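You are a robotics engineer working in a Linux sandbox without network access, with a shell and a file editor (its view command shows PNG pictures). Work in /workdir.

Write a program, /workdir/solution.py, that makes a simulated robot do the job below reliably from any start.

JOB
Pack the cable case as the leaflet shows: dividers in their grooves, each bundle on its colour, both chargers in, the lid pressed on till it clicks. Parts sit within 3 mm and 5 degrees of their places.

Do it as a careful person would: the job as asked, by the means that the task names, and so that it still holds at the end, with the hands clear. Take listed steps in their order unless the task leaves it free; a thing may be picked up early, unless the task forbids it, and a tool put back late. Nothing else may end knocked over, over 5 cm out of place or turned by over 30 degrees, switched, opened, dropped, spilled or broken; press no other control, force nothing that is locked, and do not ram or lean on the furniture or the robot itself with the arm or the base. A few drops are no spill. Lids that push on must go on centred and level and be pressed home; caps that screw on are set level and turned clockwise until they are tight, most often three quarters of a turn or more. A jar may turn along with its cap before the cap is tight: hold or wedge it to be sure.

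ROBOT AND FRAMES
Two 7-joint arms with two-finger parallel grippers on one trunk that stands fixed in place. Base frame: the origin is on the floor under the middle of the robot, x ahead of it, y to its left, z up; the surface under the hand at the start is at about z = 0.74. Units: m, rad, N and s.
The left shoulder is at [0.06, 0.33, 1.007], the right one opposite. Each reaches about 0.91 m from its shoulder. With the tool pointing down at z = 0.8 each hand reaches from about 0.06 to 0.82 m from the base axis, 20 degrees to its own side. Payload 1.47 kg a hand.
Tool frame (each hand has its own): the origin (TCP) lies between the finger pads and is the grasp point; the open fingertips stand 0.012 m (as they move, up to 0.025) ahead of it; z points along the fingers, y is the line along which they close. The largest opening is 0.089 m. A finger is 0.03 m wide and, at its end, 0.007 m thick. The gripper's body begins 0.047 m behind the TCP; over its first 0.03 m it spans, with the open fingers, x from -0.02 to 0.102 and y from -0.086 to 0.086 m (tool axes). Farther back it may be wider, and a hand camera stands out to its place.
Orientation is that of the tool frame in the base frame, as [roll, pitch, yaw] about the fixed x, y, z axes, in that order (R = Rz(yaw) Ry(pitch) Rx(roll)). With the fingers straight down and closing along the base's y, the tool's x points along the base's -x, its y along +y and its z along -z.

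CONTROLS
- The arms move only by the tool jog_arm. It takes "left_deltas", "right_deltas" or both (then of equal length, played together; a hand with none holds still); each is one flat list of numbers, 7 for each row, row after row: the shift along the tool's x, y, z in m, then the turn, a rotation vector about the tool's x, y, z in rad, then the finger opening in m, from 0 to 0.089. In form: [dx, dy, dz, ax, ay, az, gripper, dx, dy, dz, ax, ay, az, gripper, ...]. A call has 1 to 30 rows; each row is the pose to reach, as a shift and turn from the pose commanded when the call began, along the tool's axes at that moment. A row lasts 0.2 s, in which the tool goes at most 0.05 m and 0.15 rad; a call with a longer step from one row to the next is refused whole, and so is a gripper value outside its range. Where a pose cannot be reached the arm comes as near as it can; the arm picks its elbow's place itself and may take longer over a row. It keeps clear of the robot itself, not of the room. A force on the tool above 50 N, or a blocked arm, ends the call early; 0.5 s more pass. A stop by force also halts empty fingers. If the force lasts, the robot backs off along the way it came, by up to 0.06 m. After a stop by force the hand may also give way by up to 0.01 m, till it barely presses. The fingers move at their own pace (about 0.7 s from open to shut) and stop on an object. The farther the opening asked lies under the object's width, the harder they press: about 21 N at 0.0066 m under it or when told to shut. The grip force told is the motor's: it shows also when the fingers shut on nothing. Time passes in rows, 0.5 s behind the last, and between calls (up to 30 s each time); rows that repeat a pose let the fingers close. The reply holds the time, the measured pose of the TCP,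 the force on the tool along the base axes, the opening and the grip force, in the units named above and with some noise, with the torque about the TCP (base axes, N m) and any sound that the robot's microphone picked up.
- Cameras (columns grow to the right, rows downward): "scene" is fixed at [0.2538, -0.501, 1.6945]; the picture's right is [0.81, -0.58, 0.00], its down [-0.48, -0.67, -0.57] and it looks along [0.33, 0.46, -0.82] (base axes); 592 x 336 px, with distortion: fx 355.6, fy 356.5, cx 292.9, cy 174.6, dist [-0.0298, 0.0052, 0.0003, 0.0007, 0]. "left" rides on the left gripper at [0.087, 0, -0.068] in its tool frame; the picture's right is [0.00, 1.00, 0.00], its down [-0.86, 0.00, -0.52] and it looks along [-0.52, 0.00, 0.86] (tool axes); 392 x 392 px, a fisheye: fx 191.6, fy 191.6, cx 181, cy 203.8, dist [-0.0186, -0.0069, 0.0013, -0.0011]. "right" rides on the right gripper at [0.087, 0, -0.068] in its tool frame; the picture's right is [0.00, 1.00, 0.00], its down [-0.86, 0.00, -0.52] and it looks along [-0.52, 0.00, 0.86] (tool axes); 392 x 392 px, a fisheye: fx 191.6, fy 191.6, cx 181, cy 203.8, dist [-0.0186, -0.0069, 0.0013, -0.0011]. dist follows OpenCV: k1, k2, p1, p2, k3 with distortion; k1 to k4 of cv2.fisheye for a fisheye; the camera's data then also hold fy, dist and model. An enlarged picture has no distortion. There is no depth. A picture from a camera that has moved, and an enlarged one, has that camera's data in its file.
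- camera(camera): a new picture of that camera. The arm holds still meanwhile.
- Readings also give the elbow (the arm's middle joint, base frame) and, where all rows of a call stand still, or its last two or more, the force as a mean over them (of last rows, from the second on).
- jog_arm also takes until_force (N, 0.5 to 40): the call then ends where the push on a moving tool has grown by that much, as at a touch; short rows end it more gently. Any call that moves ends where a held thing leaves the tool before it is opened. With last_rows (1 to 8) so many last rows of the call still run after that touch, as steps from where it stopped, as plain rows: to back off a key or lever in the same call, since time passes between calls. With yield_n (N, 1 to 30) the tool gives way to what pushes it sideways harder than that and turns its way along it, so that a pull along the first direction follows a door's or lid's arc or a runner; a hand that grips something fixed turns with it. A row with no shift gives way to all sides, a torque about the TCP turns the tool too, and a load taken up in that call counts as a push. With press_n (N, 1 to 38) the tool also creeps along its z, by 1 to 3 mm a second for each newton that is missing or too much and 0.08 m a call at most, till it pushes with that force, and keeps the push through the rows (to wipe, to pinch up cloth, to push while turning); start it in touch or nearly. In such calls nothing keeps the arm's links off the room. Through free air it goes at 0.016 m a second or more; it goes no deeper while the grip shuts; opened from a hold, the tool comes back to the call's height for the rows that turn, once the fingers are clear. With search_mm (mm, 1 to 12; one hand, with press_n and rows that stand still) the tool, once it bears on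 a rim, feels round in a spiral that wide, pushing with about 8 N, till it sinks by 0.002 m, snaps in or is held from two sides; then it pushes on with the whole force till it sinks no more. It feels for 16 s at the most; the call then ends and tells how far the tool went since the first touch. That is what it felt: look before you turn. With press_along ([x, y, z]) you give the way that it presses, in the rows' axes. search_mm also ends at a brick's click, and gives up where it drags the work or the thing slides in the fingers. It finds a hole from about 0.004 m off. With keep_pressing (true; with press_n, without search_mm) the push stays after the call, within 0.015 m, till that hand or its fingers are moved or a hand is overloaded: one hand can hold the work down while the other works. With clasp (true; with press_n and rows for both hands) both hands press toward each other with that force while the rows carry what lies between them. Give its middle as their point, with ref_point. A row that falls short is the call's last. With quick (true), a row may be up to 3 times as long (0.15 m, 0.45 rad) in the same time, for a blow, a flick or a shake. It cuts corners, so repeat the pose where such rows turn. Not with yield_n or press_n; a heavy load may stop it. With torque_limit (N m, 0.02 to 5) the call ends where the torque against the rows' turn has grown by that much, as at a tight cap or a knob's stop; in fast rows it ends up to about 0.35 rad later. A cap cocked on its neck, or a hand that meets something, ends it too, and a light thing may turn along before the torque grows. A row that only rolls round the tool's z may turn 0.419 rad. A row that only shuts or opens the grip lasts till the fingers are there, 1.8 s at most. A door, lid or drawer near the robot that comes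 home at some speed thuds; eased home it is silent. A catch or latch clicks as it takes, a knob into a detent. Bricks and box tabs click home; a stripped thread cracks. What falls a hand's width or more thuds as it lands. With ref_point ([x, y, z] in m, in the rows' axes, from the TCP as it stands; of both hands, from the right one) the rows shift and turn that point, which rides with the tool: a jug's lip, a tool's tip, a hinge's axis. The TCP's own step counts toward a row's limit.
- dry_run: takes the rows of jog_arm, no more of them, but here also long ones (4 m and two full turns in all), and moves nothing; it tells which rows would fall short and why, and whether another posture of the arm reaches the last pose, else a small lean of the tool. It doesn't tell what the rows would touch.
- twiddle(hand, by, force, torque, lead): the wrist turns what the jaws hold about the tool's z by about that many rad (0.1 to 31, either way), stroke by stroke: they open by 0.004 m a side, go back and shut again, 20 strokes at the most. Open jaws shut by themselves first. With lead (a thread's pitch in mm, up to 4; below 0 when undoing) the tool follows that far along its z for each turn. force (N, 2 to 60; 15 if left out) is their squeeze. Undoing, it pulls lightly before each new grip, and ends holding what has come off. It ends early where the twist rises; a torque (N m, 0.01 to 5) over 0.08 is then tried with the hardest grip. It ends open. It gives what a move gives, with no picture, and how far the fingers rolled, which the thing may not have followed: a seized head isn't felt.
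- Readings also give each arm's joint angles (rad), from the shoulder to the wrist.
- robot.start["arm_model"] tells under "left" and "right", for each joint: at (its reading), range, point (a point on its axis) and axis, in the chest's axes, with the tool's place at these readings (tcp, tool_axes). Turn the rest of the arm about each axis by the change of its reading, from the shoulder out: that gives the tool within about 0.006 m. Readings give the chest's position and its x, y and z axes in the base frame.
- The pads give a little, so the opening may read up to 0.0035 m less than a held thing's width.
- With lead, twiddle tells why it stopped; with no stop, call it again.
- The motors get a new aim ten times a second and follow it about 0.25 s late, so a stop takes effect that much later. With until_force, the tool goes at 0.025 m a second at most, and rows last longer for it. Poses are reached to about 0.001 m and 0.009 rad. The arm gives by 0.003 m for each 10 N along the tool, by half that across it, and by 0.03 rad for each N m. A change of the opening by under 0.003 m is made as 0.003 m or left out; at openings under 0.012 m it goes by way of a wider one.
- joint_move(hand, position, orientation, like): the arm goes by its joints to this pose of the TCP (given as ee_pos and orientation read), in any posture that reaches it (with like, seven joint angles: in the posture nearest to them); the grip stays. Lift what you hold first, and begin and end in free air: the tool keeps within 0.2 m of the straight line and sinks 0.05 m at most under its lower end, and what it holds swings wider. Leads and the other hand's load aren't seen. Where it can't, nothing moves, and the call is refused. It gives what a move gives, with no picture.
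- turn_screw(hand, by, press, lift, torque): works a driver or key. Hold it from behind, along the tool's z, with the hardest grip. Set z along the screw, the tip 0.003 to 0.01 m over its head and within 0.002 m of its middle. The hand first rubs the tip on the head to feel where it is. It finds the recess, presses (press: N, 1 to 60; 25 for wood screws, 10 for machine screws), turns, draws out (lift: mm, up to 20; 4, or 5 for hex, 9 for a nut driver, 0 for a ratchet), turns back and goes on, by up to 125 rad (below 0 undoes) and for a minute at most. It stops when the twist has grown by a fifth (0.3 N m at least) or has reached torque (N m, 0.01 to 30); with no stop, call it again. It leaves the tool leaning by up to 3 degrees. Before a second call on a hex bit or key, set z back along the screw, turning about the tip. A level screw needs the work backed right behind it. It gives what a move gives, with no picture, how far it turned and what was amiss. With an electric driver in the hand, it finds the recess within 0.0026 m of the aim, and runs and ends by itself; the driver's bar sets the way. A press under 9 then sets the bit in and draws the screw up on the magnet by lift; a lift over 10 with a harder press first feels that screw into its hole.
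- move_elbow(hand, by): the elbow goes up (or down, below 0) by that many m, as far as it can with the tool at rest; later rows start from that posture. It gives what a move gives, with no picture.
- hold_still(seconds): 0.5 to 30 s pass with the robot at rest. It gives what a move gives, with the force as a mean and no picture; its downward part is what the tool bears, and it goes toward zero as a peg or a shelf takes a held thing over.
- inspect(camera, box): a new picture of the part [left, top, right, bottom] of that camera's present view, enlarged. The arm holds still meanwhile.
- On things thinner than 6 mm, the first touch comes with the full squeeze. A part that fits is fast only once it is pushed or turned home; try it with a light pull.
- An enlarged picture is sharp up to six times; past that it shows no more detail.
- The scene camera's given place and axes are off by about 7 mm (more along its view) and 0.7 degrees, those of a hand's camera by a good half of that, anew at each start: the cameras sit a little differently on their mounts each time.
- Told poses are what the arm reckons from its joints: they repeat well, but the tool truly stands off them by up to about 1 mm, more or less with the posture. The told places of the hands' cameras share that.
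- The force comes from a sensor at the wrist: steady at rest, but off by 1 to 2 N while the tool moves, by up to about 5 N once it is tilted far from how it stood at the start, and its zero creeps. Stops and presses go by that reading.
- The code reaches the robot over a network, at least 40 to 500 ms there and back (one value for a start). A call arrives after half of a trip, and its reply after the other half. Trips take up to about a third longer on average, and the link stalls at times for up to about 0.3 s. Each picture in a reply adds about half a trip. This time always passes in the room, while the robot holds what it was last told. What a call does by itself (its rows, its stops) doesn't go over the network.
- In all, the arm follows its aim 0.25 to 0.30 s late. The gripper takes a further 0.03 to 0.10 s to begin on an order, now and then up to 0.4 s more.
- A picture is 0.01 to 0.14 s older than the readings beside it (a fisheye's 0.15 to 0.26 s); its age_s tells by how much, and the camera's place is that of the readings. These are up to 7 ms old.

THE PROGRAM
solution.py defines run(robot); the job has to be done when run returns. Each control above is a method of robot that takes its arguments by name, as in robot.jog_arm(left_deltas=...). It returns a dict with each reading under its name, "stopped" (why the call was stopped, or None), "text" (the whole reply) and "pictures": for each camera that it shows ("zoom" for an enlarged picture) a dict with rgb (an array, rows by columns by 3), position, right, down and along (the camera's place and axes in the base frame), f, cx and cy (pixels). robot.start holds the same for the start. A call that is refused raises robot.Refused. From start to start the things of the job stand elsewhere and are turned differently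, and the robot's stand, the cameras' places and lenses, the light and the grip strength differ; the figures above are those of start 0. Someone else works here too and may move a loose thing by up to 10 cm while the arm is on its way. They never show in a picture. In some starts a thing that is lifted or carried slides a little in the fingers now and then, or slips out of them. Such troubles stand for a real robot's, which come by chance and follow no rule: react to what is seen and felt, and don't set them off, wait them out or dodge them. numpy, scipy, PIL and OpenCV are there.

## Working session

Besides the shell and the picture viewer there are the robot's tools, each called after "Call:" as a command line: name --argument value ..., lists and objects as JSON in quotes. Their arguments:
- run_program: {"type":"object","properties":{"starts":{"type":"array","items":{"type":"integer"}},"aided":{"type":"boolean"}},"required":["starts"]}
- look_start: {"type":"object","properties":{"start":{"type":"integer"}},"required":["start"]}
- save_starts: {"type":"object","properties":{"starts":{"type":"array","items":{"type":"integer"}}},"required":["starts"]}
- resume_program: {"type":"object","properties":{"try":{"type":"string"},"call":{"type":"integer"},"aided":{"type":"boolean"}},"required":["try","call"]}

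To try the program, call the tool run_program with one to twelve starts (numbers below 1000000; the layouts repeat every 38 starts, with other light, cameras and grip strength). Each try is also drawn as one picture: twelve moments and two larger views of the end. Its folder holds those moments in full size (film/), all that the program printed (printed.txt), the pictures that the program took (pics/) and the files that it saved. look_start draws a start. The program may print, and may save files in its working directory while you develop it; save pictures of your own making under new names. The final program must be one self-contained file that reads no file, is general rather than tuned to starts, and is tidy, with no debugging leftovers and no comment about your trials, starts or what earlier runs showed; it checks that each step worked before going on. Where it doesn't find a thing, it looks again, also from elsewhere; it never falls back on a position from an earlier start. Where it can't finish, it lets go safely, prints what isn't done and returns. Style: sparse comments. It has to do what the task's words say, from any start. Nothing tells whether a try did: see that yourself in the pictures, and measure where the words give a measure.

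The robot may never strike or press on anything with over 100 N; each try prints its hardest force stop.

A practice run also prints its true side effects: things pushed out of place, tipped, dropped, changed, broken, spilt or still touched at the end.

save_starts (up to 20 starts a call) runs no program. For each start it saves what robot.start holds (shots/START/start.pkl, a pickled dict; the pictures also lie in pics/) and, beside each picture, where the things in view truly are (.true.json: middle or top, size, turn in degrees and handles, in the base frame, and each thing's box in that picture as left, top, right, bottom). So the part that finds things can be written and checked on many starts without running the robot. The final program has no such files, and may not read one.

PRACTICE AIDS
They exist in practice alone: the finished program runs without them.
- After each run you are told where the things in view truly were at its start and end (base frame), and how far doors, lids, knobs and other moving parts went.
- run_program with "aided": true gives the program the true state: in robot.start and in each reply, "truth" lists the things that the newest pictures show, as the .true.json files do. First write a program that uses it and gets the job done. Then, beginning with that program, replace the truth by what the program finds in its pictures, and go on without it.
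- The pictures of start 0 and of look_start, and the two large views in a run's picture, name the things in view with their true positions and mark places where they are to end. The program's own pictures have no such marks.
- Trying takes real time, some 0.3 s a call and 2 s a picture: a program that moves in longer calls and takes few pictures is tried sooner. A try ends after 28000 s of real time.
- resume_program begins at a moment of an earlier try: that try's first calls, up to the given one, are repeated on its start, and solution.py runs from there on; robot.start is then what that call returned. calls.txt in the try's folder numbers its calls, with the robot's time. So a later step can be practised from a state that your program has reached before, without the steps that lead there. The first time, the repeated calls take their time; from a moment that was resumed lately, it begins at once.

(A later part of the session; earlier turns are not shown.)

View /tmp/a.png

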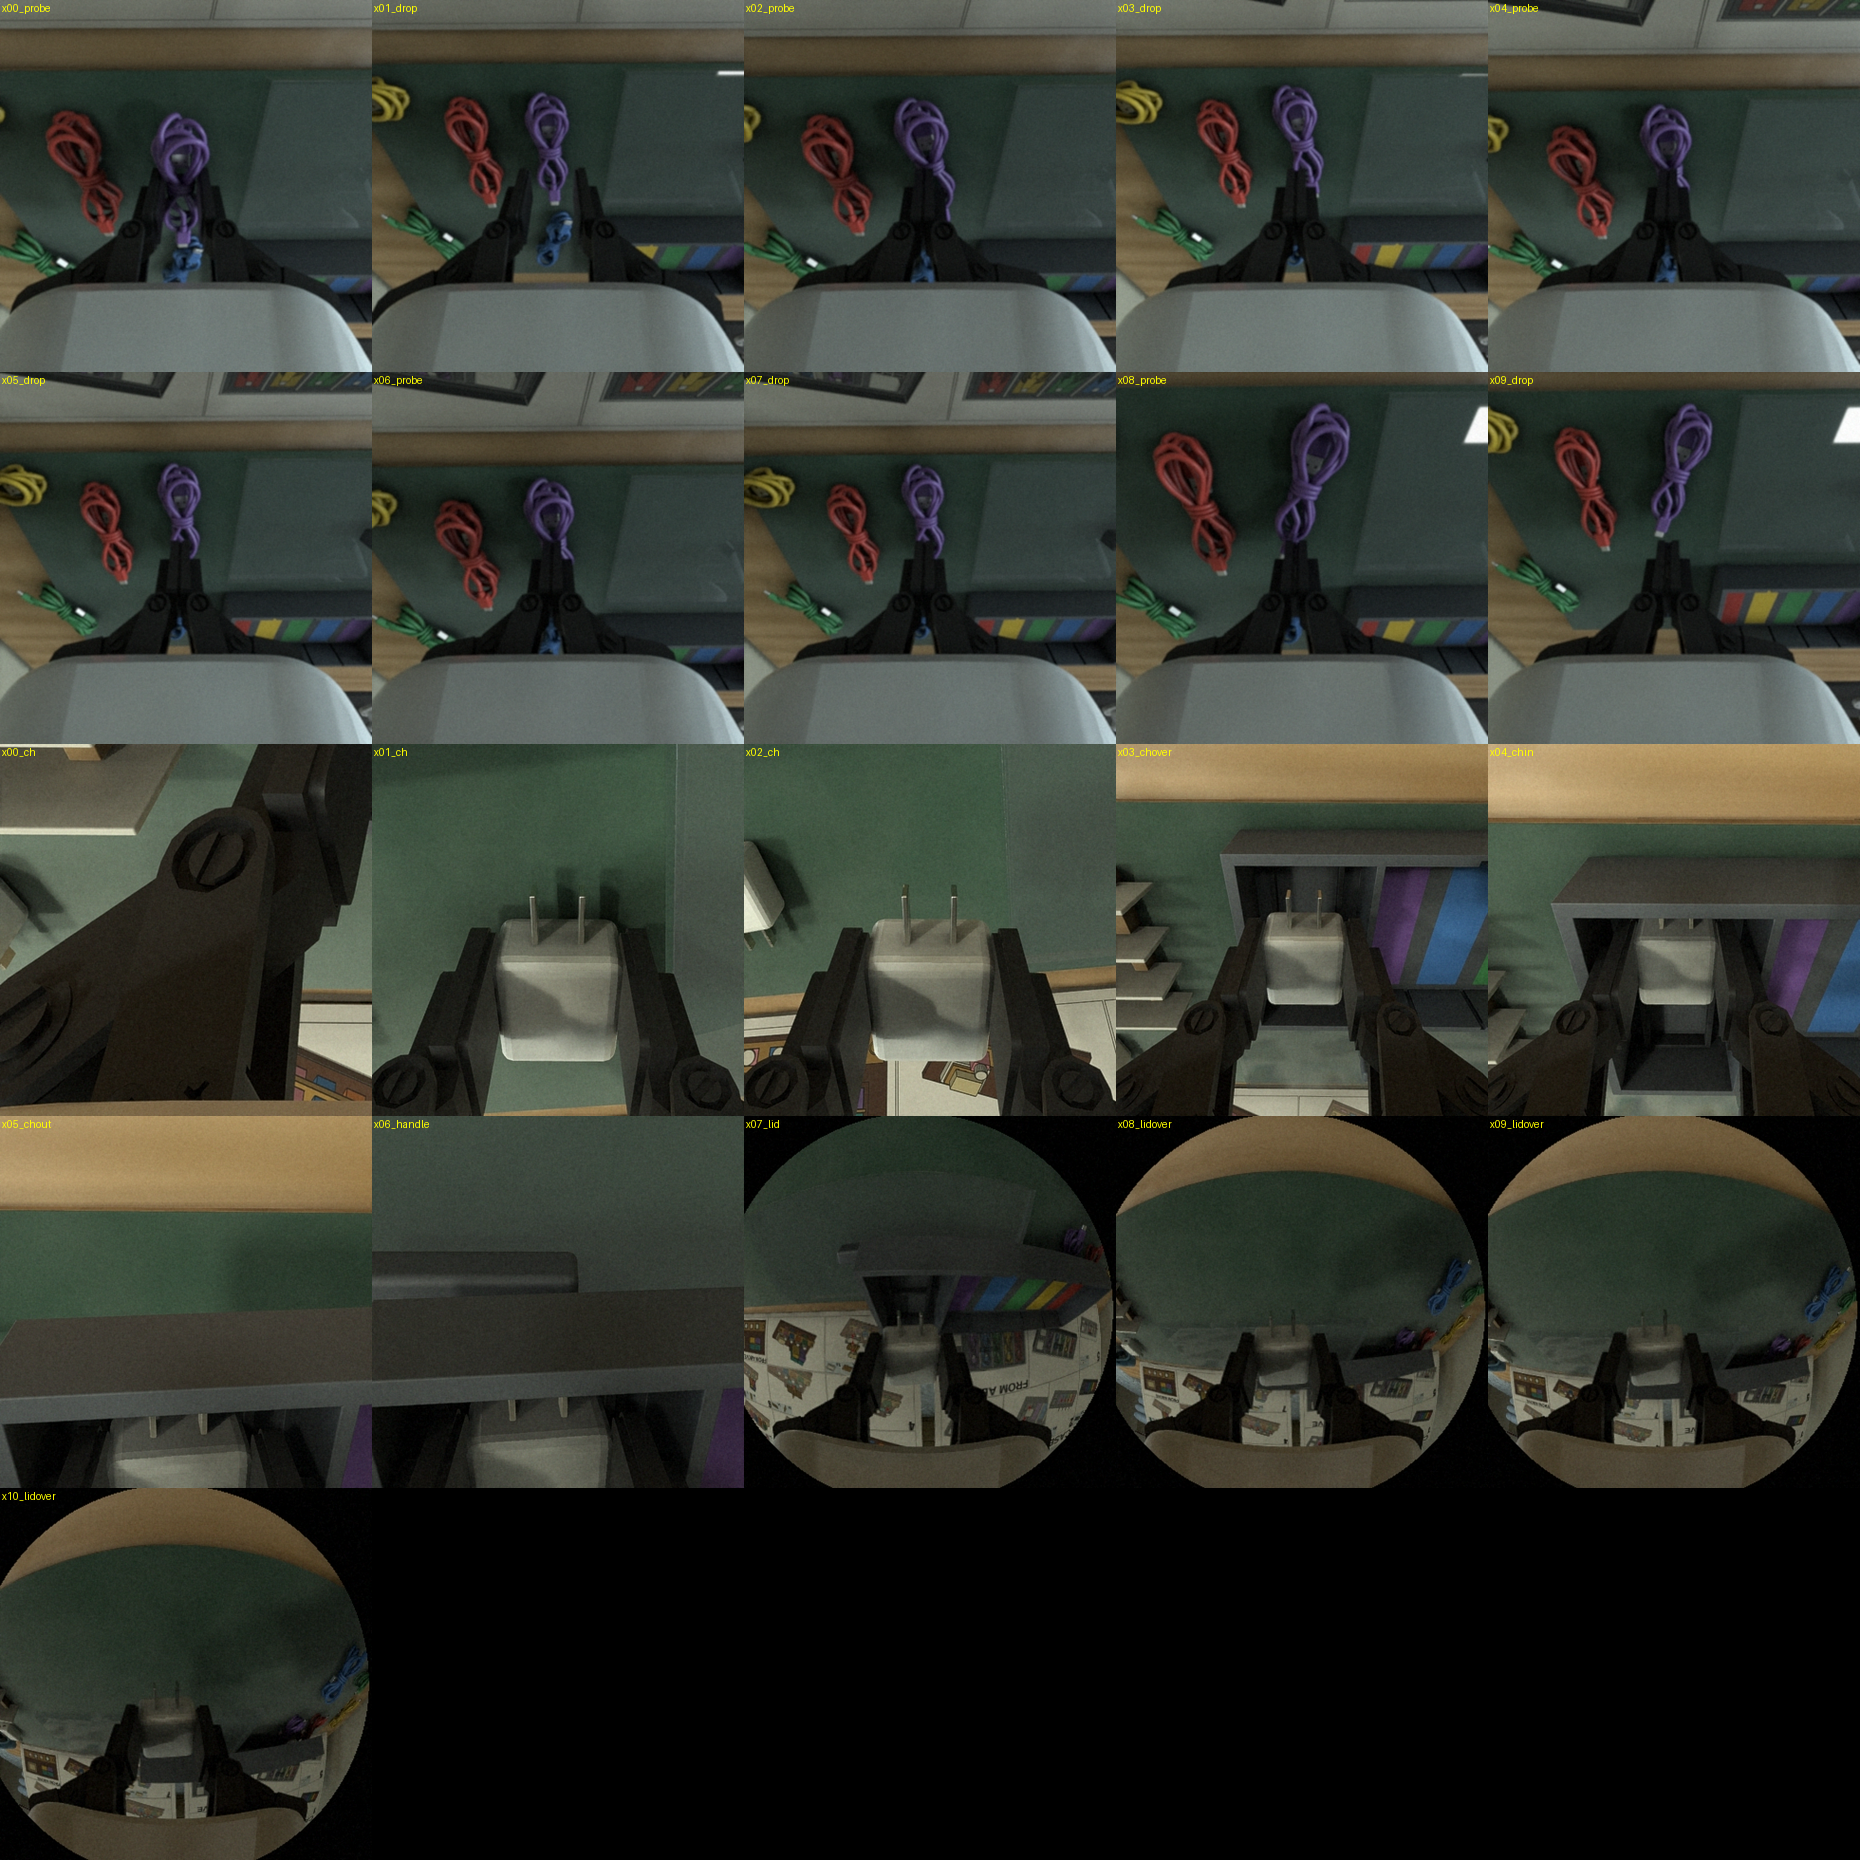

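View /tmp/b.png

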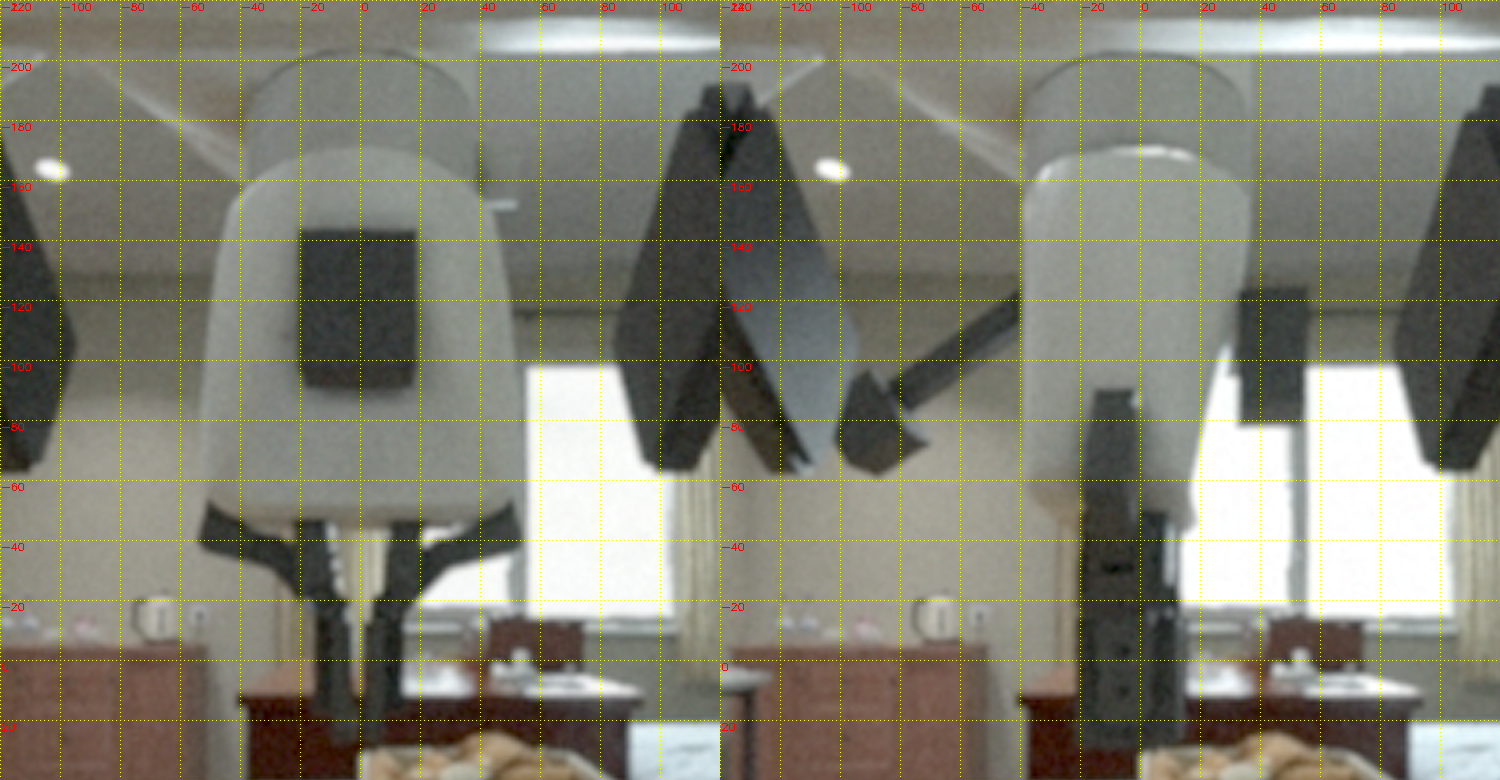

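```bash
cd /workdir; ls; ls dev runs; head -c 5000 runs/010_start5/printed.txt; echo; cat dev/xlib.py dev/kin.py
```

```text
dev
lay.py
lay2.py
pics
runs
shots
solution.py
start0
dev:
e1.py
e2.py
e3.py
e4.py
e5.py
e6.py
geo.pkl
geo.py
kin.py
leaf.py
mont.py
util.py
xlib.py

runs:
002_start1
004_start4
005_start4
006_start4
007_start4
008_start4
009_start4
010_start4
010_start5
bay 0.048 right t 13.1 [ 0.5447 -0.1257  0.7993] [0.0004 0.004  0.0016] F [-0.2, -0.3, 0.5] M [0.04, -0.01, 0.0] op 0.0481 0.1 q [0.377, 0.419, 0.023, 2.005, -0.012, 0.721, -2.737] stopped in row 8 (right hand): the force on the tool changed by as much as was asked; the commanded pose now lies on the row's line, as far along as the tool got ["stopped in row 8 (right hand): the force on the tool changed by as much as was asked; the commanded pose now lies on the row's line, as far along as the tool got"]
bay 0.043 right t 18.0 [ 0.5446 -0.1266  0.8003] [0.0004 0.004  0.0016] F [0.2, -0.1, 0.5] M [0.02, 0.03, 0.0] op 0.0432 0.0 q [0.368, 0.417, 0.03, 2.007, -0.016, 0.723, -2.735] stopped in row 8 (right hand): the force on the tool changed by as much as was asked; the commanded pose now lies on the row's line, as far along as the tool got ["stopped in row 8 (right hand): the force on the tool changed by as much as was asked; the commanded pose now lies on the row's line, as far along as the tool got"]
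bay 0.039 right t 22.7 [ 0.5442 -0.1263  0.8003] [0.0004 0.004  0.0016] F [0.0, -0.2, 0.3] M [0.03, 0.02, 0.0] op 0.0392 0.1 q [0.363, 0.415, 0.038, 2.007, -0.021, 0.723, -2.731] stopped in row 8 (right hand): the force on the tool changed by as much as was asked; the commanded pose now lies on the row's line, as far along as the tool got ["stopped in row 8 (right hand): the force on the tool changed by as much as was asked; the commanded pose now lies on the row's line, as far along as the tool got"]
{'name': 'travel charger', 'centre': [0.7, -0.231, 0.759], 'size': [0.036, 0.058, 0.023], 'yaw': 83.0, 'tilt': 0, 'foot_top_z': [0.748, 0.771]}
REFUSED it found no way there; nothing moved [ 0.7357 -0.1888  0.8286] [ 0.2686  1.1192  0.      0.7    -0.1703  1.5504  2.5325] 0.027653434446120995
charger right t 29.6 [ 0.6999 -0.2312  0.7807] [ 0.0016  0.003  -0.1256] F [-0.1, -0.2, 2.6] M [0.0, 0.07, -0.01] op 0.036 28.1 q [0.145, 0.822, 0.01, 1.384, -0.007, 0.939, -2.861] None []
      [0.7, -0.231, 0.839] 83.0 0 [0.828, 0.851]
chin right t 39.4 [ 0.5135 -0.1259  0.7847] [-0.0016  0.004   0.0016] F [0.1, 0.1, 0.6] M [0.0, -0.01, 0.0] op 0.036 28.1 q [0.382, 0.374, 0.042, 2.129, -0.026, 0.644, -2.702] stopped in row 21 (right hand): the force on the tool changed by as much as was asked; the commanded pose now lies on the row's line, as far along as the tool got ["stopped in row 21 (right hand): the force on the tool changed by as much as was asked; the commanded pose now lies on the row's line, as far along as the tool got"]
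      [0.513, -0.126, 0.764] 90.0 0 [0.752, 0.775]
 right t 40.7 [ 0.5134 -0.126   0.7846] [-0.0016  0.004   0.0016] F [-0.1, -0.3, 0.2] M [0.17, 0.01, 0.06] op 0.0383 0.1 q [0.38, 0.374, 0.042, 2.129, -0.026, 0.644, -2.702] None []
      [0.512, -0.129, 0.829] 90.0 7 [0.815, 0.843]
      cable case [0.543, -0.014, 0.819] -90.0 6 [0.784, 0.853]
lid right t 56.7 [ 0.7224 -0.0058  0.8233] [ 0.0436 -0.3    -0.0146] F [0.2, 0.1, 0.0] M [0.05, 0.05, 0.02] op 0.0367 27.5 q [0.466, 0.897, 0.019, 1.215, -0.171, 0.749, -2.55] None ['stops so far: 1']
      case lid [0.708, -0.039, 0.762] -90.0 0 [0.748, 0.777]
      case lid [0.708, -0.039, 0.762] -90.0 0 [0.748, 0.777]
      cable case [0.758, 0.111, 0.787] -90.0 15 [0.749, 0.824]
liddown right t 65.1 [ 0.5495 -0.0055  0.8434] [ 0.0436 -0.3    -0.0146] F [0.2, -0.2, -0.3] M [0.04, 0.05, 0.01] op 0.0367 27.6 q [0.611, 0.387, 0.0, 2.002, -0.291, 0.499, -2.285] None ['stops so far: 1']
      case lid [0.708, -0.039, 0.762] -90.0 0 [0.748, 0.777]
      cable case [0.758, 0.111, 0.787] -90.0 15 [0.749, 0.824]
liddown right t 69.3 [ 0.5496 -0.0053  0.8267] [ 0.0436 -0.3    -0.0146] F [0.1, 0.0, -0.4] M [0.01, 0.03, 0.01] op 0.0367 28.1 q [0.614, 0.421, -0.007, 2.005, -0.307, 0.463, -2.267] None ['stops so far: 1']
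      case lid [0.708, -0.039, 0.762] -90.0 0 [0.748, 0.777]
      cable case [0.758, 0.111, 0.787] -90.0 15 [0.749, 0.824]
clock: 69.3
left_ee_pos: [0.34, 0.3297, 1.0001]
left_orientation: [-3.142, 0.002, 2.639]
left_force: [-0.3, -0.6, 0.1]
left_torque: [0.08, -0.03, 0.0]
left_opening: 0.0887
left_grip_force: 0.2
left_joint angles: [0.005, -0.693, -0.003, 2.541, -0.002, 1.293, 2.642]
left_elbow: [-0.0869, 0.3309, 1.266]
right_ee_pos: [0.5496, -0.0053, 0.8267]
right_orientation: [3.098, 0.3, 3.127]
right_force: [0.1, 0.0, -0.4]
right_torque: [0.01, 0.03, 0.01]
right_opening: 0.0367
right_grip_force: 28.1
right_joint angles: [0.614, 0.421, -0.007, 2.005, -0.307, 0.463, -2.267]
right_elbow: [0.1969, -0.2342, 1.2531]
right joints allow a turn about the tool's z of: [6.283, -1.222]
chest position: [0.0001, -0.0, 1.0071]
chest axes: [[1.0, 0.0, 0.0], [0.0, 1.0, 0.0], [0.0, 0.0, 1.0]]
stops so far: 1

import numpy as np, pickle, cv2, time
from PIL import Image
from scipy.spatial.transform import Rotation as Rot
np.set_printoptions(precision=4,suppress=True,linewidth=200)
def down(yaw=0.0,pitch=0.0,roll=0.0):
    return Rot.from_euler('z',yaw).as_matrix()@Rot.from_euler('y',-pitch).as_matrix()@Rot.from_euler('x',roll).as_matrix()@np.diag([-1.,1,-1])
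def project(pic,P):
    P=np.atleast_2d(P)-pic['position']
    x,y,z=P@pic['right'],P@pic['down'],P@pic['along']
    if pic.get('model')=='fisheye':
        r=np.hypot(x,y)+1e-12; t=np.arctan2(r,z); k=pic['dist']
        s=t*(1+k[0]*t**2+k[1]*t**4+k[2]*t**6+k[3]*t**8)/r
        return np.c_[pic['cx']+pic['f']*x*s,pic['cy']+pic['fy']*y*s]
    return np.c_[pic['cx']+pic['f']*x/z,pic['cy']+pic.get('fy',pic['f'])*y/z]
class X:
    def __init__(s,robot):
        s.r=robot; s.last=robot.start; s.op={h:robot.start[h+'_opening'] for h in('left','right')}; s.n=0
        s.cam={h:robot.start['pictures'].get(h) for h in('left','right')}
        s.truth=robot.start.get('truth'); s.saved=[]
        s.mount={}
        for h in ('left','right'):
            if s.cam[h] is not None: s.setmount(h,s.cam[h])
    def setmount(s,h,c):
        p,R=s.pose(h); s.cam[h]=c
        s.mount[h]=(R.T@(c['position']-p),R.T@np.c_[c['right'],c['down'],c['along']])
    def pose(s,h):
        return np.array(s.last[h+'_ee_pos']),Rot.from_euler('xyz',s.last[h+'_orientation']).as_matrix()
    def T(s,name): return [t for t in s.truth if t['name']==name]
    def take(s,r):
        if 'left_ee_pos' in r: s.last=r
        return r
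    def rep(s,h,tag=''):
        r=s.last; p,R=s.pose(h)
        print(tag,h,'t',r['clock'],p,Rot.from_matrix(R@down().T).as_euler('xyz'),'F',r[h+'_force'],'M',r[h+'_torque'],'op',r[h+'_opening'],r[h+'_grip_force'],'q',r[h+'_joint angles'],r['stopped'],[l for l in r['text'].split('\n') if not l.startswith(('left_','right_','chest','clock','left joints','right joints'))])
    def move(s,h,p=None,R=None,op=None,turn=None,step=0.045,astep=0.14,hold=0,d=None,**kw):
        p0,R0=s.pose(h)
        if d is not None: p=p0+np.array(d)
        p=p0 if p is None else np.array(p,float); R=R0 if R is None else R
        if op is not None: s.op[h]=op
        dp=R0.T@(p-p0); rv=Rot.from_matrix(R0.T@R).as_rotvec()
        n=int(max(1,np.ceil(np.linalg.norm(dp)/step),np.ceil(np.linalg.norm(rv)/astep)))
        if n+hold>30:
            s.move(h,(p0+p)/2,R0@Rot.from_rotvec(rv/2).as_matrix(),step=step,astep=astep,**kw)
            return s.move(h,p,R,step=step,astep=astep,hold=hold,**kw)
        rows=[]
        for i in list(range(1,n+1))+[n]*hold: rows+=[*(dp*i/n),*(rv*i/n),min(s.op[h],0.089)]
        return s.take(s.r.jog_arm(**{h+'_deltas':[float(v) for v in rows]},**kw))
    def save(s,pic,h,tag):
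        pic=dict(pic); pic['tag']=tag; pic['hand']=h
        if h!='scene': pic['pose']=s.pose(h); pic['opening']=s.last[h+'_opening']
        pic['truth']=s.last.get('truth')
        s.saved.append(pic); Image.fromarray(pic['rgb']).save(f'x{len(s.saved)-1:02d}_{tag}.png')
        return pic
    def dump(s): pickle.dump(s.saved,open('saved.pkl','wb'))
    def shot(s,h,tag):
        r=s.take(s.r.camera(camera=h)); c=r['pictures'][h]
        if h!='scene': s.setmount(h,c)
        return s.save(c,h,tag)
    def now(s,h):
        p,R=s.pose(h); c=dict(s.cam[h]); m,A=s.mount[h]; A=R@A
        c.update(position=p+R@m,right=A[:,0],down=A[:,1],along=A[:,2]); return c
    def zoom(s,h,P,half,tag):
        c=s.now(h); P=np.array(P,float)
        u=project(c,P)[0]; w=max(half/np.linalg.norm(P-c['position'])*c['f'],20)
        box=[int(max(0,u[0]-w)),int(max(0,u[1]-w)),int(min(392,u[0]+w)),int(min(392,u[1]+w))]
        r=s.take(s.r.inspect(camera=h,box=box)); return s.save(r['pictures']['zoom'],h,tag)
    def aim(s,h,P,dist,R,off=(0,-0.25,1),**kw):
        m,A=s.mount[h]; v=np.array(off,float); v=R@A@v/np.linalg.norm(v)
        return s.move(h,np.array(P)-v*dist-R@m,R,**kw)
class Y(X):
    def __init__(s,robot):
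        super().__init__(robot); s.K={h:Kin(robot.start,h) for h in('left','right')}
    def go(s,h,p,R):
        q,e=s.K[h].ik(np.array(p,float),R); q[6]=(q[6]+np.pi)%(2*np.pi)-np.pi
        try:
            s.take(s.r.joint_move(hand=h,position=[float(v) for v in p],orientation=[float(v) for v in Rot.from_matrix(R).as_euler('xyz')],like=[float(v) for v in q]))
        except s.r.Refused as ex: print('REFUSED',ex,p,q,e); return
    def look(s,h,P,dist,R,off=(0,-0.25,1)):
        m,A=s.mount[h]; v=np.array(off,float); v=R@A@v/np.linalg.norm(v)
        s.go(h,np.array(P)-v*dist-R@m,R)
    def grip(s,h,op,n=3): return s.move(h,op=op,hold=n)
    def inhand(s,h,tag,half=0.07,off=(0.02,0,0.02)):
        p,R=s.pose(h); return s.zoom(h,p+R@np.array(off),half,tag)
class Z(Y):
    def __init__(s,robot):
        super().__init__(robot); s.cmd={h:s.pose(h) for h in('left','right')}
    def go(s,h,p,R):
        super().go(h,p,R); s.cmd[h]=(np.array(p,float),R)
    def path(s,h,poses,**kw):
        p0,R0=s.cmd[h]; rows=[]
        for p,R in poses: rows+=[*(R0.T@(p-p0)),*Rot.from_matrix(R0.T@R).as_rotvec(),min(s.op[h],0.089)]
        r=s.take(s.r.jog_arm(**{h+'_deltas':[float(v) for v in rows]},**kw)); s.cmd[h]=poses[-1]
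        if r['stopped'] or 'press_n' in kw: s.cmd[h]=s.pose(h)
        return r
    def move(s,h,p=None,R=None,op=None,step=0.03,hold=0,d=None,**kw):
        p0,R0=s.cmd[h]
        if d is not None: p=p0+np.array(d)
        p=p0 if p is None else np.array(p,float); R=R0 if R is None else R
        if op is not None: s.op[h]=op
        rv=Rot.from_matrix(R0.T@R).as_rotvec(); n=int(max(1,np.ceil(np.linalg.norm(p-p0)/step),np.ceil(np.linalg.norm(rv)/0.14)))
        return s.path(h,[(p0+(p-p0)*i/n,R0@Rot.from_rotvec(rv*i/n).as_matrix()) for i in list(range(1,n+1))+[n]*hold],**kw)
    def grip(s,h,op,n=0): return s.move(h,op=op,hold=n)
    def tr(s,*names):
        for t in s.last.get('truth',[]):
            if t['name'] in names: print('     ',t['name'],t['centre'],t['yaw'],t['tilt'],t['foot_top_z'])
import numpy as np
from scipy.spatial.transform import Rotation as Rot
def rod(a,t):
    K=np.array([[0,-a[2],a[1]],[a[2],0,-a[0]],[-a[1],a[0],0]]); return np.eye(3)+np.sin(t)*K+(1-np.cos(t))*K@K
class Kin:
    def __init__(s,start,h):
        m=start['arm_model'][h]; C=np.array(start['chest axes']).T; o=np.array(start['chest position'])
        s.at=np.array(m['at']); s.rng=np.array(m['range']); s.pt=np.array(m['point'])@C.T+o
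        s.ax=np.array(m['axis'])@C.T; s.ax/=np.linalg.norm(s.ax,axis=1)[:,None]
        s.tcp=C@np.array(m['tcp'])+o; s.R=Rot.from_matrix(C@np.array(m['tool_axes']).T).as_matrix()
    def fk(s,q):
        R=np.eye(3); t=np.zeros(3); P=[];A=[]
        for i in range(7):
            P.append(R@s.pt[i]+t); A.append(R@s.ax[i])
            Q=rod(s.ax[i],q[i]-s.at[i]); t=t+R@(s.pt[i]-Q@s.pt[i]); R=R@Q
        return R@s.tcp+t,R@s.R,np.array(P),np.array(A)
    def ik(s,p,R,q=None):
        if q is None:
            q=np.array([np.arctan2(p[1]-s.pt[0][1],p[0]-s.pt[0][0])*s.ax[0][2],0.5,0,1.5,0,1.0,0])
            _,R0,_,A=s.fk(q); v=R0.T@R[:,0]; q[6]=np.arctan2(v[1],v[0])*np.sign(A[6]@R0[:,2])
        q=np.array(q,float); free=[0,1,3,4,5,6]
        for it in range(40):
            p0,R0,P,A=s.fk(q); e=np.r_[p-p0,0.3*Rot.from_matrix(R@R0.T).as_rotvec()]
            if np.linalg.norm(e)<1e-5: break
            J=np.r_[np.cross(A,p0-P).T,0.3*A.T][:,free]
            d=np.linalg.solve(J.T@J+1e-4*np.eye(6),J.T@e); q[free]+=d/max(1,np.abs(d).max()/0.4)
        return q,np.linalg.norm(e)
```

```bash
cd /workdir; cat dev/util.py; cat dev/geo.py; cat dev/e6.py; nproc; free -g
```

```text
from xlib import *
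def ray(pic,uv):
    uv=np.atleast_2d(np.array(uv,float)); x=(uv[:,0]-pic['cx'])/pic['f']; y=(uv[:,1]-pic['cy'])/pic.get('fy',pic['f'])
    if pic.get('model')=='fisheye':
        x,y=cv2.fisheye.undistortPoints(np.c_[x,y][None],np.eye(3),np.array(pic['dist']))[0].T
    elif pic.get('model')=='radial':
        x,y=cv2.undistortPoints(np.c_[x,y][None],np.eye(3),np.array(pic['dist']))[:,0].T
    d=np.outer(x,pic['right'])+np.outer(y,pic['down'])+pic['along']; return d/np.linalg.norm(d,axis=1)[:,None]
def atz(pic,uv,z):
    d=ray(pic,uv); return pic['position']+d*((z-pic['position'][2])/d[:,2])[:,None]
def tri(*obs):
    A=np.zeros((3,3)); b=np.zeros(3)
    for pic,uv in obs:
        d=ray(pic,uv)[0]; M=np.eye(3)-np.outer(d,d); A+=M; b+=M@pic['position']
    return np.linalg.solve(A,b)
def start(s): return pickle.load(open(f'/workdir/shots/{s}/start.pkl','rb'))
def grid(im,k=3,step=20):
    im=cv2.resize(im,None,fx=k,fy=k,interpolation=cv2.INTER_CUBIC)
    for u in range(0,im.shape[1]//k,step):
        cv2.line(im,(u*k,0),(u*k,8),(255,255,0)); cv2.putText(im,str(u),(u*k,20),0,0.35,(255,255,0))
    for v in range(0,im.shape[0]//k,step):
        cv2.line(im,(0,v*k),(8,v*k),(255,255,0)); cv2.putText(im,str(v),(10,v*k+4),0,0.35,(255,255,0))
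    return im
def show(im,name='/tmp/a.png'): Image.fromarray(np.clip(im,0,255).astype(np.uint8)).save(name)
def cam(p,d):
    A=np.c_[p['right'],p['down'],p['along']]; B=A@Rot.from_rotvec(d[3:]).as_matrix()
    return dict(p,position=p['position']+A@d[:3],right=B[:,0],down=B[:,1],along=B[:,2])
def plane(p,o,U,V,ur,vr,k,gam=1.0,step=10):
    a,b=np.meshgrid(np.arange(*ur,1/k),np.arange(*vr,1/k))
    P=np.array(o)+(a.ravel()[:,None]*np.array(U)+b.ravel()[:,None]*np.array(V))/1000
    uv=project(p,P).astype(np.float32).reshape(a.shape+(2,)); im=cv2.remap(p['rgb'],uv[...,0],uv[...,1],cv2.INTER_CUBIC)
    im=(255*(im/255)**gam).astype(np.uint8)
    if step:
      for u in range(ur[0],ur[1],step):
        c=int((u-ur[0])*k); im[::4,c]=(255,255,0); cv2.putText(im,str(u),(c+1,10),0,0.35,(255,0,0))
      for v in range(vr[0],vr[1],step):
        c=int((v-vr[0])*k); im[c,::4]=(255,255,0); cv2.putText(im,str(v),(1,c+10),0,0.35,(255,0,0))
    return im
from util import *
from scipy.optimize import least_squares
from scipy.ndimage import map_coordinates, gaussian_filter, gaussian_filter1d
S=pickle.load(open('../runs/006_start4/saved.pkl','rb'))[9:]
G0=dict(ox=70,oy=155,ix=64,iy=149,w0=-83,w1=-80,top=36,fl=3.2,p0=-58,pitch=46,pw=16,pl=58,px=0,g0=-35,gp=46,gw=2,gd=67)
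names=list(G0)
COL=np.array([[.3,-1,.7],[-1,.1,.9],[-.7,1,-.3],[.55,.45,-1],[1,-.5,-.5]])
LUM=np.array([.33,.33,.33])
def segs(g):
    o=[]
    def rect(x0,x1,y0,y1,z,col,s,kind,n=(8,8)):
        c=[(x0,y0),(x1,y0),(x1,y1),(x0,y1)]
        for i in range(4):
            a,b=c[i],c[(i+1)%4]; o.append((np.array([*a,z]),np.array([*b,z]),col*s,kind,n[i%2]))
    for k in range(5):
        y=g['p0']+k*g['pitch']; rect(g['px']-g['pl'],g['px']+g['pl'],y-g['pw'],y+g['pw'],g['fl'],COL[k],1,'patch',(16,6))
    rect(-g['ox'],g['ox'],-g['oy'],g['oy'],g['top'],LUM,1,'out',(16,30))
    rect(-g['ix'],g['ix'],-g['iy'],g['w0'],g['top'],LUM,-1,'in',(16,8))
    rect(-g['ix'],g['ix'],g['w1'],g['iy'],g['top'],LUM,-1,'in',(16,25))
    for k in range(4):
        y=g['g0']+k*g['gp']
        rect(g['ix']-1,g['gd'],y-g['gw'],y+g['gw'],g['top'],LUM,-1,'groove',(1,1)); del o[-1]
        rect(-g['gd'],-g['ix']+1,y-g['gw'],y+g['gw'],g['top'],LUM,-1,'groove',(1,1)); del o[-3]
    return o
def pts(g):
    X=[];T=[];C=[];K=[]
    for a,b,c,k,n in segs(g):
        t=(np.arange(n)+.5)/n; X.append(a+np.outer(t,b-a)); T.append(np.tile((b-a)/np.linalg.norm(b-a),(n,1))); C.append(np.tile(c,(n,1))); K+=[k]*n
    return np.vstack(X)/1000,np.vstack(T),np.vstack(C),np.array(K)
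def cam(p,d):
    A=np.c_[p['right'],p['down'],p['along']]; B=A@Rot.from_rotvec(d[3:]).as_matrix()
    return dict(p,position=p['position']+A@d[:3],right=B[:,0],down=B[:,1],along=B[:,2])
def unpack(x):
    g=dict(zip(names,x[:len(names)])); x=x[len(names):]
    return g,x[:4],{'left':x[4:10],'right':x[10:16]},x[16:].reshape(-1,6)
def world(X,c): return X@Rot.from_euler('z',c[3]).as_matrix().T+c[:3]
x=np.r_[list(G0.values()),0.5445,0.04,0.748,0,np.zeros(12+6*len(S))]
blur=[gaussian_filter(p['rgb'].astype(float),(0.7,0.7,0)) for p in S]
for it,reach in enumerate([5,3,2,1,1,0.7]):
    g,c,m,v=unpack(x); X,T,C,K=pts(g); Xw=world(X,c); Tw=world(T,np.r_[0,0,0,c[3]]); M=[]
    for i,p in enumerate(S):
        q=cam(cam(p,m[p['hand']]),v[i]); uv=project(q,Xw); t=project(q,Xw+Tw*1e-3)-uv; t/=np.linalg.norm(t,axis=1)[:,None]
        n=np.c_[-t[:,1],t[:,0]]; side=project(q,Xw+np.cross([0,0,1],Tw)*1e-3)-uv; n*=np.sign((n*side).sum(1))[:,None]
        w=max(2.5,reach*1e-3*p['f']/np.linalg.norm(q['position']-c[:3])); s=np.arange(-w-1,w+1.01,0.25)
        prof=0
        for dt in (-1.5,0,1.5):
            U=uv[:,None]+s[None,:,None]*n[:,None]+dt*t[:,None]
            prof=prof+sum(map_coordinates(blur[i][...,ch],[U[...,1],U[...,0]],order=1)*C[:,ch:ch+1] for ch in range(3))/3
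        d=gaussian_filter1d(prof,2,axis=1,order=1)*4; k=np.argmax(d[:,2:-2],1)+2; r=np.arange(len(k))
        a,b,e=d[r,k-1],d[r,k],d[r,k+1]; off=s[k]+0.25*np.clip(0.5*(a-e)/(a-2*b+e-1e-9),-1,1)
        ok=(b>2)&(b>a)&(b>e)&(uv.min(1)>w+2)&(uv.max(1)<390-w)
        o=q['position']-c[:3]; H=X+(o-X)*((0.036-X[:,2])/(o[2]-X[:,2]))[:,None]
        ok&=(K!='patch')|((abs(H[:,0])<0.062)&(H[:,1]>-0.078)&(H[:,1]<0.147))
        if it<3: ok&=K!='groove'
        M.append((ok,uv+n*off[:,None],n))
    def res(x):
        g,c,m,v=unpack(x); Xw=world(pts(g)[0],c); o=[]
        for i,p in enumerate(S):
            ok,u,n=M[i]; o.append(((project(cam(cam(p,m[p['hand']]),v[i]),Xw[ok])-u[ok])*n[ok]).sum(1)/0.3)
        pri=np.r_[(v/[3e-4,3e-4,3e-4,7e-4,7e-4,7e-4]).ravel(),(np.array(list(g.values()))-list(G0.values()))/(3 if it else 1)]
        o=np.concatenate(o); return np.r_[np.sign(o)*np.sqrt(np.log1p(o**2)),pri]
    r=least_squares(res,x,x_scale='jac',max_nfev=12); x=r.x
    g,c,m,v=unpack(x); print(it,{k:round(float(a),2) for k,a in g.items()},c,np.median(abs(r.fun)))
print({h:m[h]*1000 for h in m}); print(v*1000)
pickle.dump((g,c,m,v),open('geo.pkl','wb'))
def run(robot):
    x=Z(robot); c=np.array(x.T('cable case')[0]['centre']); c[2]=0.748; c[0]=round((c[0]-0.0445)*20)/20+0.0445
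    def near(name,p):
        t=min([t for t in x.last['truth'] if t['name']==name],key=lambda t:np.linalg.norm(np.array(t['centre'][:2])-p[:2])); print('     ',t['centre'],t['yaw'],t['tilt'],t['foot_top_z']); return t
    if c[1]>0:
        h='left'; R=down(np.pi); b=np.array([0.716,0.252,0])
        x.go(h,[0.716,0.252,0.85],R); x.grip(h,0.04)
        for dx,tip in [(0.006,0.008),(0.006,0.012),(0.006,0.014),(0.006,0.016),(-0.040,0.0205)]:
            x.move(h,[b[0]+dx,b[1],0.748+tip+0.025],op=0.036 if dx>0 else 0.02); x.grip(h,0); x.rep(h,f'probe {dx} {tip}')
            x.move(h,d=[0,0,0.012]); x.rep(h); x.inhand(h,'probe'); near('cable bundle',b)
            w=x.last[h+'_opening']
            if w>0.004: x.grip(h,w+0.006)
            x.move(h,d=[0,0,0.03]); x.inhand(h,'drop'); b=np.array(near('cable bundle',b)['centre'])
    else:
        h='right'; x.go('left',[0.34,0.33,1.0],down(-0.5))
        bay=c+[0,-0.11625,0]
        x.go(h,bay+[0,0,0.11],down())
        for op in (0.048,0.043,0.039):
            x.grip(h,op); x.move(h,bay+[0,0,0.062]); x.move(h,bay+[0,0,0.037],step=0.002,until_force=4); x.rep(h,f'bay {op}'); x.move(h,bay+[0,0,0.07])
        t=x.T('travel charger')[0]; a=np.radians(t['yaw']); print(t)
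        x.look(h,t['centre'],0.16,down(0.9,-0.3),(0,-0.2,1)); x.zoom(h,t['centre'],0.05,'ch')
        x.go(h,np.array(t['centre'])+[0,0,0.09],down(a-np.pi/2)); x.grip(h,0.055)
        x.move(h,[*t['centre'][:2],0.748+0.008+0.024]); x.grip(h,0); x.rep(h,'charger'); x.inhand(h,'ch',0.045); x.move(h,d=[0,0,0.08]); x.inhand(h,'ch',0.045); near('travel charger',np.array(t['centre']))
        x.go(h,bay+[-0.031,0,0.11],down()); x.move(h,bay+[-0.031,0,0.075]); x.inhand(h,'chover',0.06)
        x.move(h,bay+[-0.031,0,0.034],step=0.002,until_force=4); x.rep(h,'chin'); x.inhand(h,'chin',0.06); near('travel charger',bay)
        x.grip(h,0.0395); x.rep(h); x.move(h,d=[0,0,0.07]);  x.inhand(h,'chout',0.06,(0.02,0,0.08)); near('travel charger',bay); x.tr('cable case')
        L=c+[0.1735,0,0]; R=down(0,0.3)
        x.look(h,L+[0,0,0.02],0.15,down(0,0.2),(0,-0.1,1)); x.zoom(h,L+[0,0,0.02],0.055,'handle')
        x.go(h,L+[0,0,0.11],R); x.grip(h,0.089); x.move(h,L+[-0.004,0,0.016+0.018]); x.grip(h,0); x.rep(h,'lid'); x.move(h,d=[0,0,0.06]); x.shot(h,'lid'); x.tr('case lid')
        x.move(h,d=[-0.1735,0,0]); x.move(h,d=[0,0,-0.021]); x.shot(h,'lidover'); x.tr('case lid','cable case')
        x.move(h,d=[0,0,-0.016],step=0.001,until_force=6); x.rep(h,'liddown'); x.shot(h,'lidover'); x.tr('case lid','cable case')
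        x.move(h,d=[0,0,-0.016],step=0.001,until_force=30); x.rep(h,'liddown'); x.shot(h,'lidover'); x.tr('case lid','cable case'); print(x.last['text'])
    x.dump()
2
               total        used        free      shared  buff/cache   available
Mem:               3           0           3           0           0           3
Swap:              0           0           0
```

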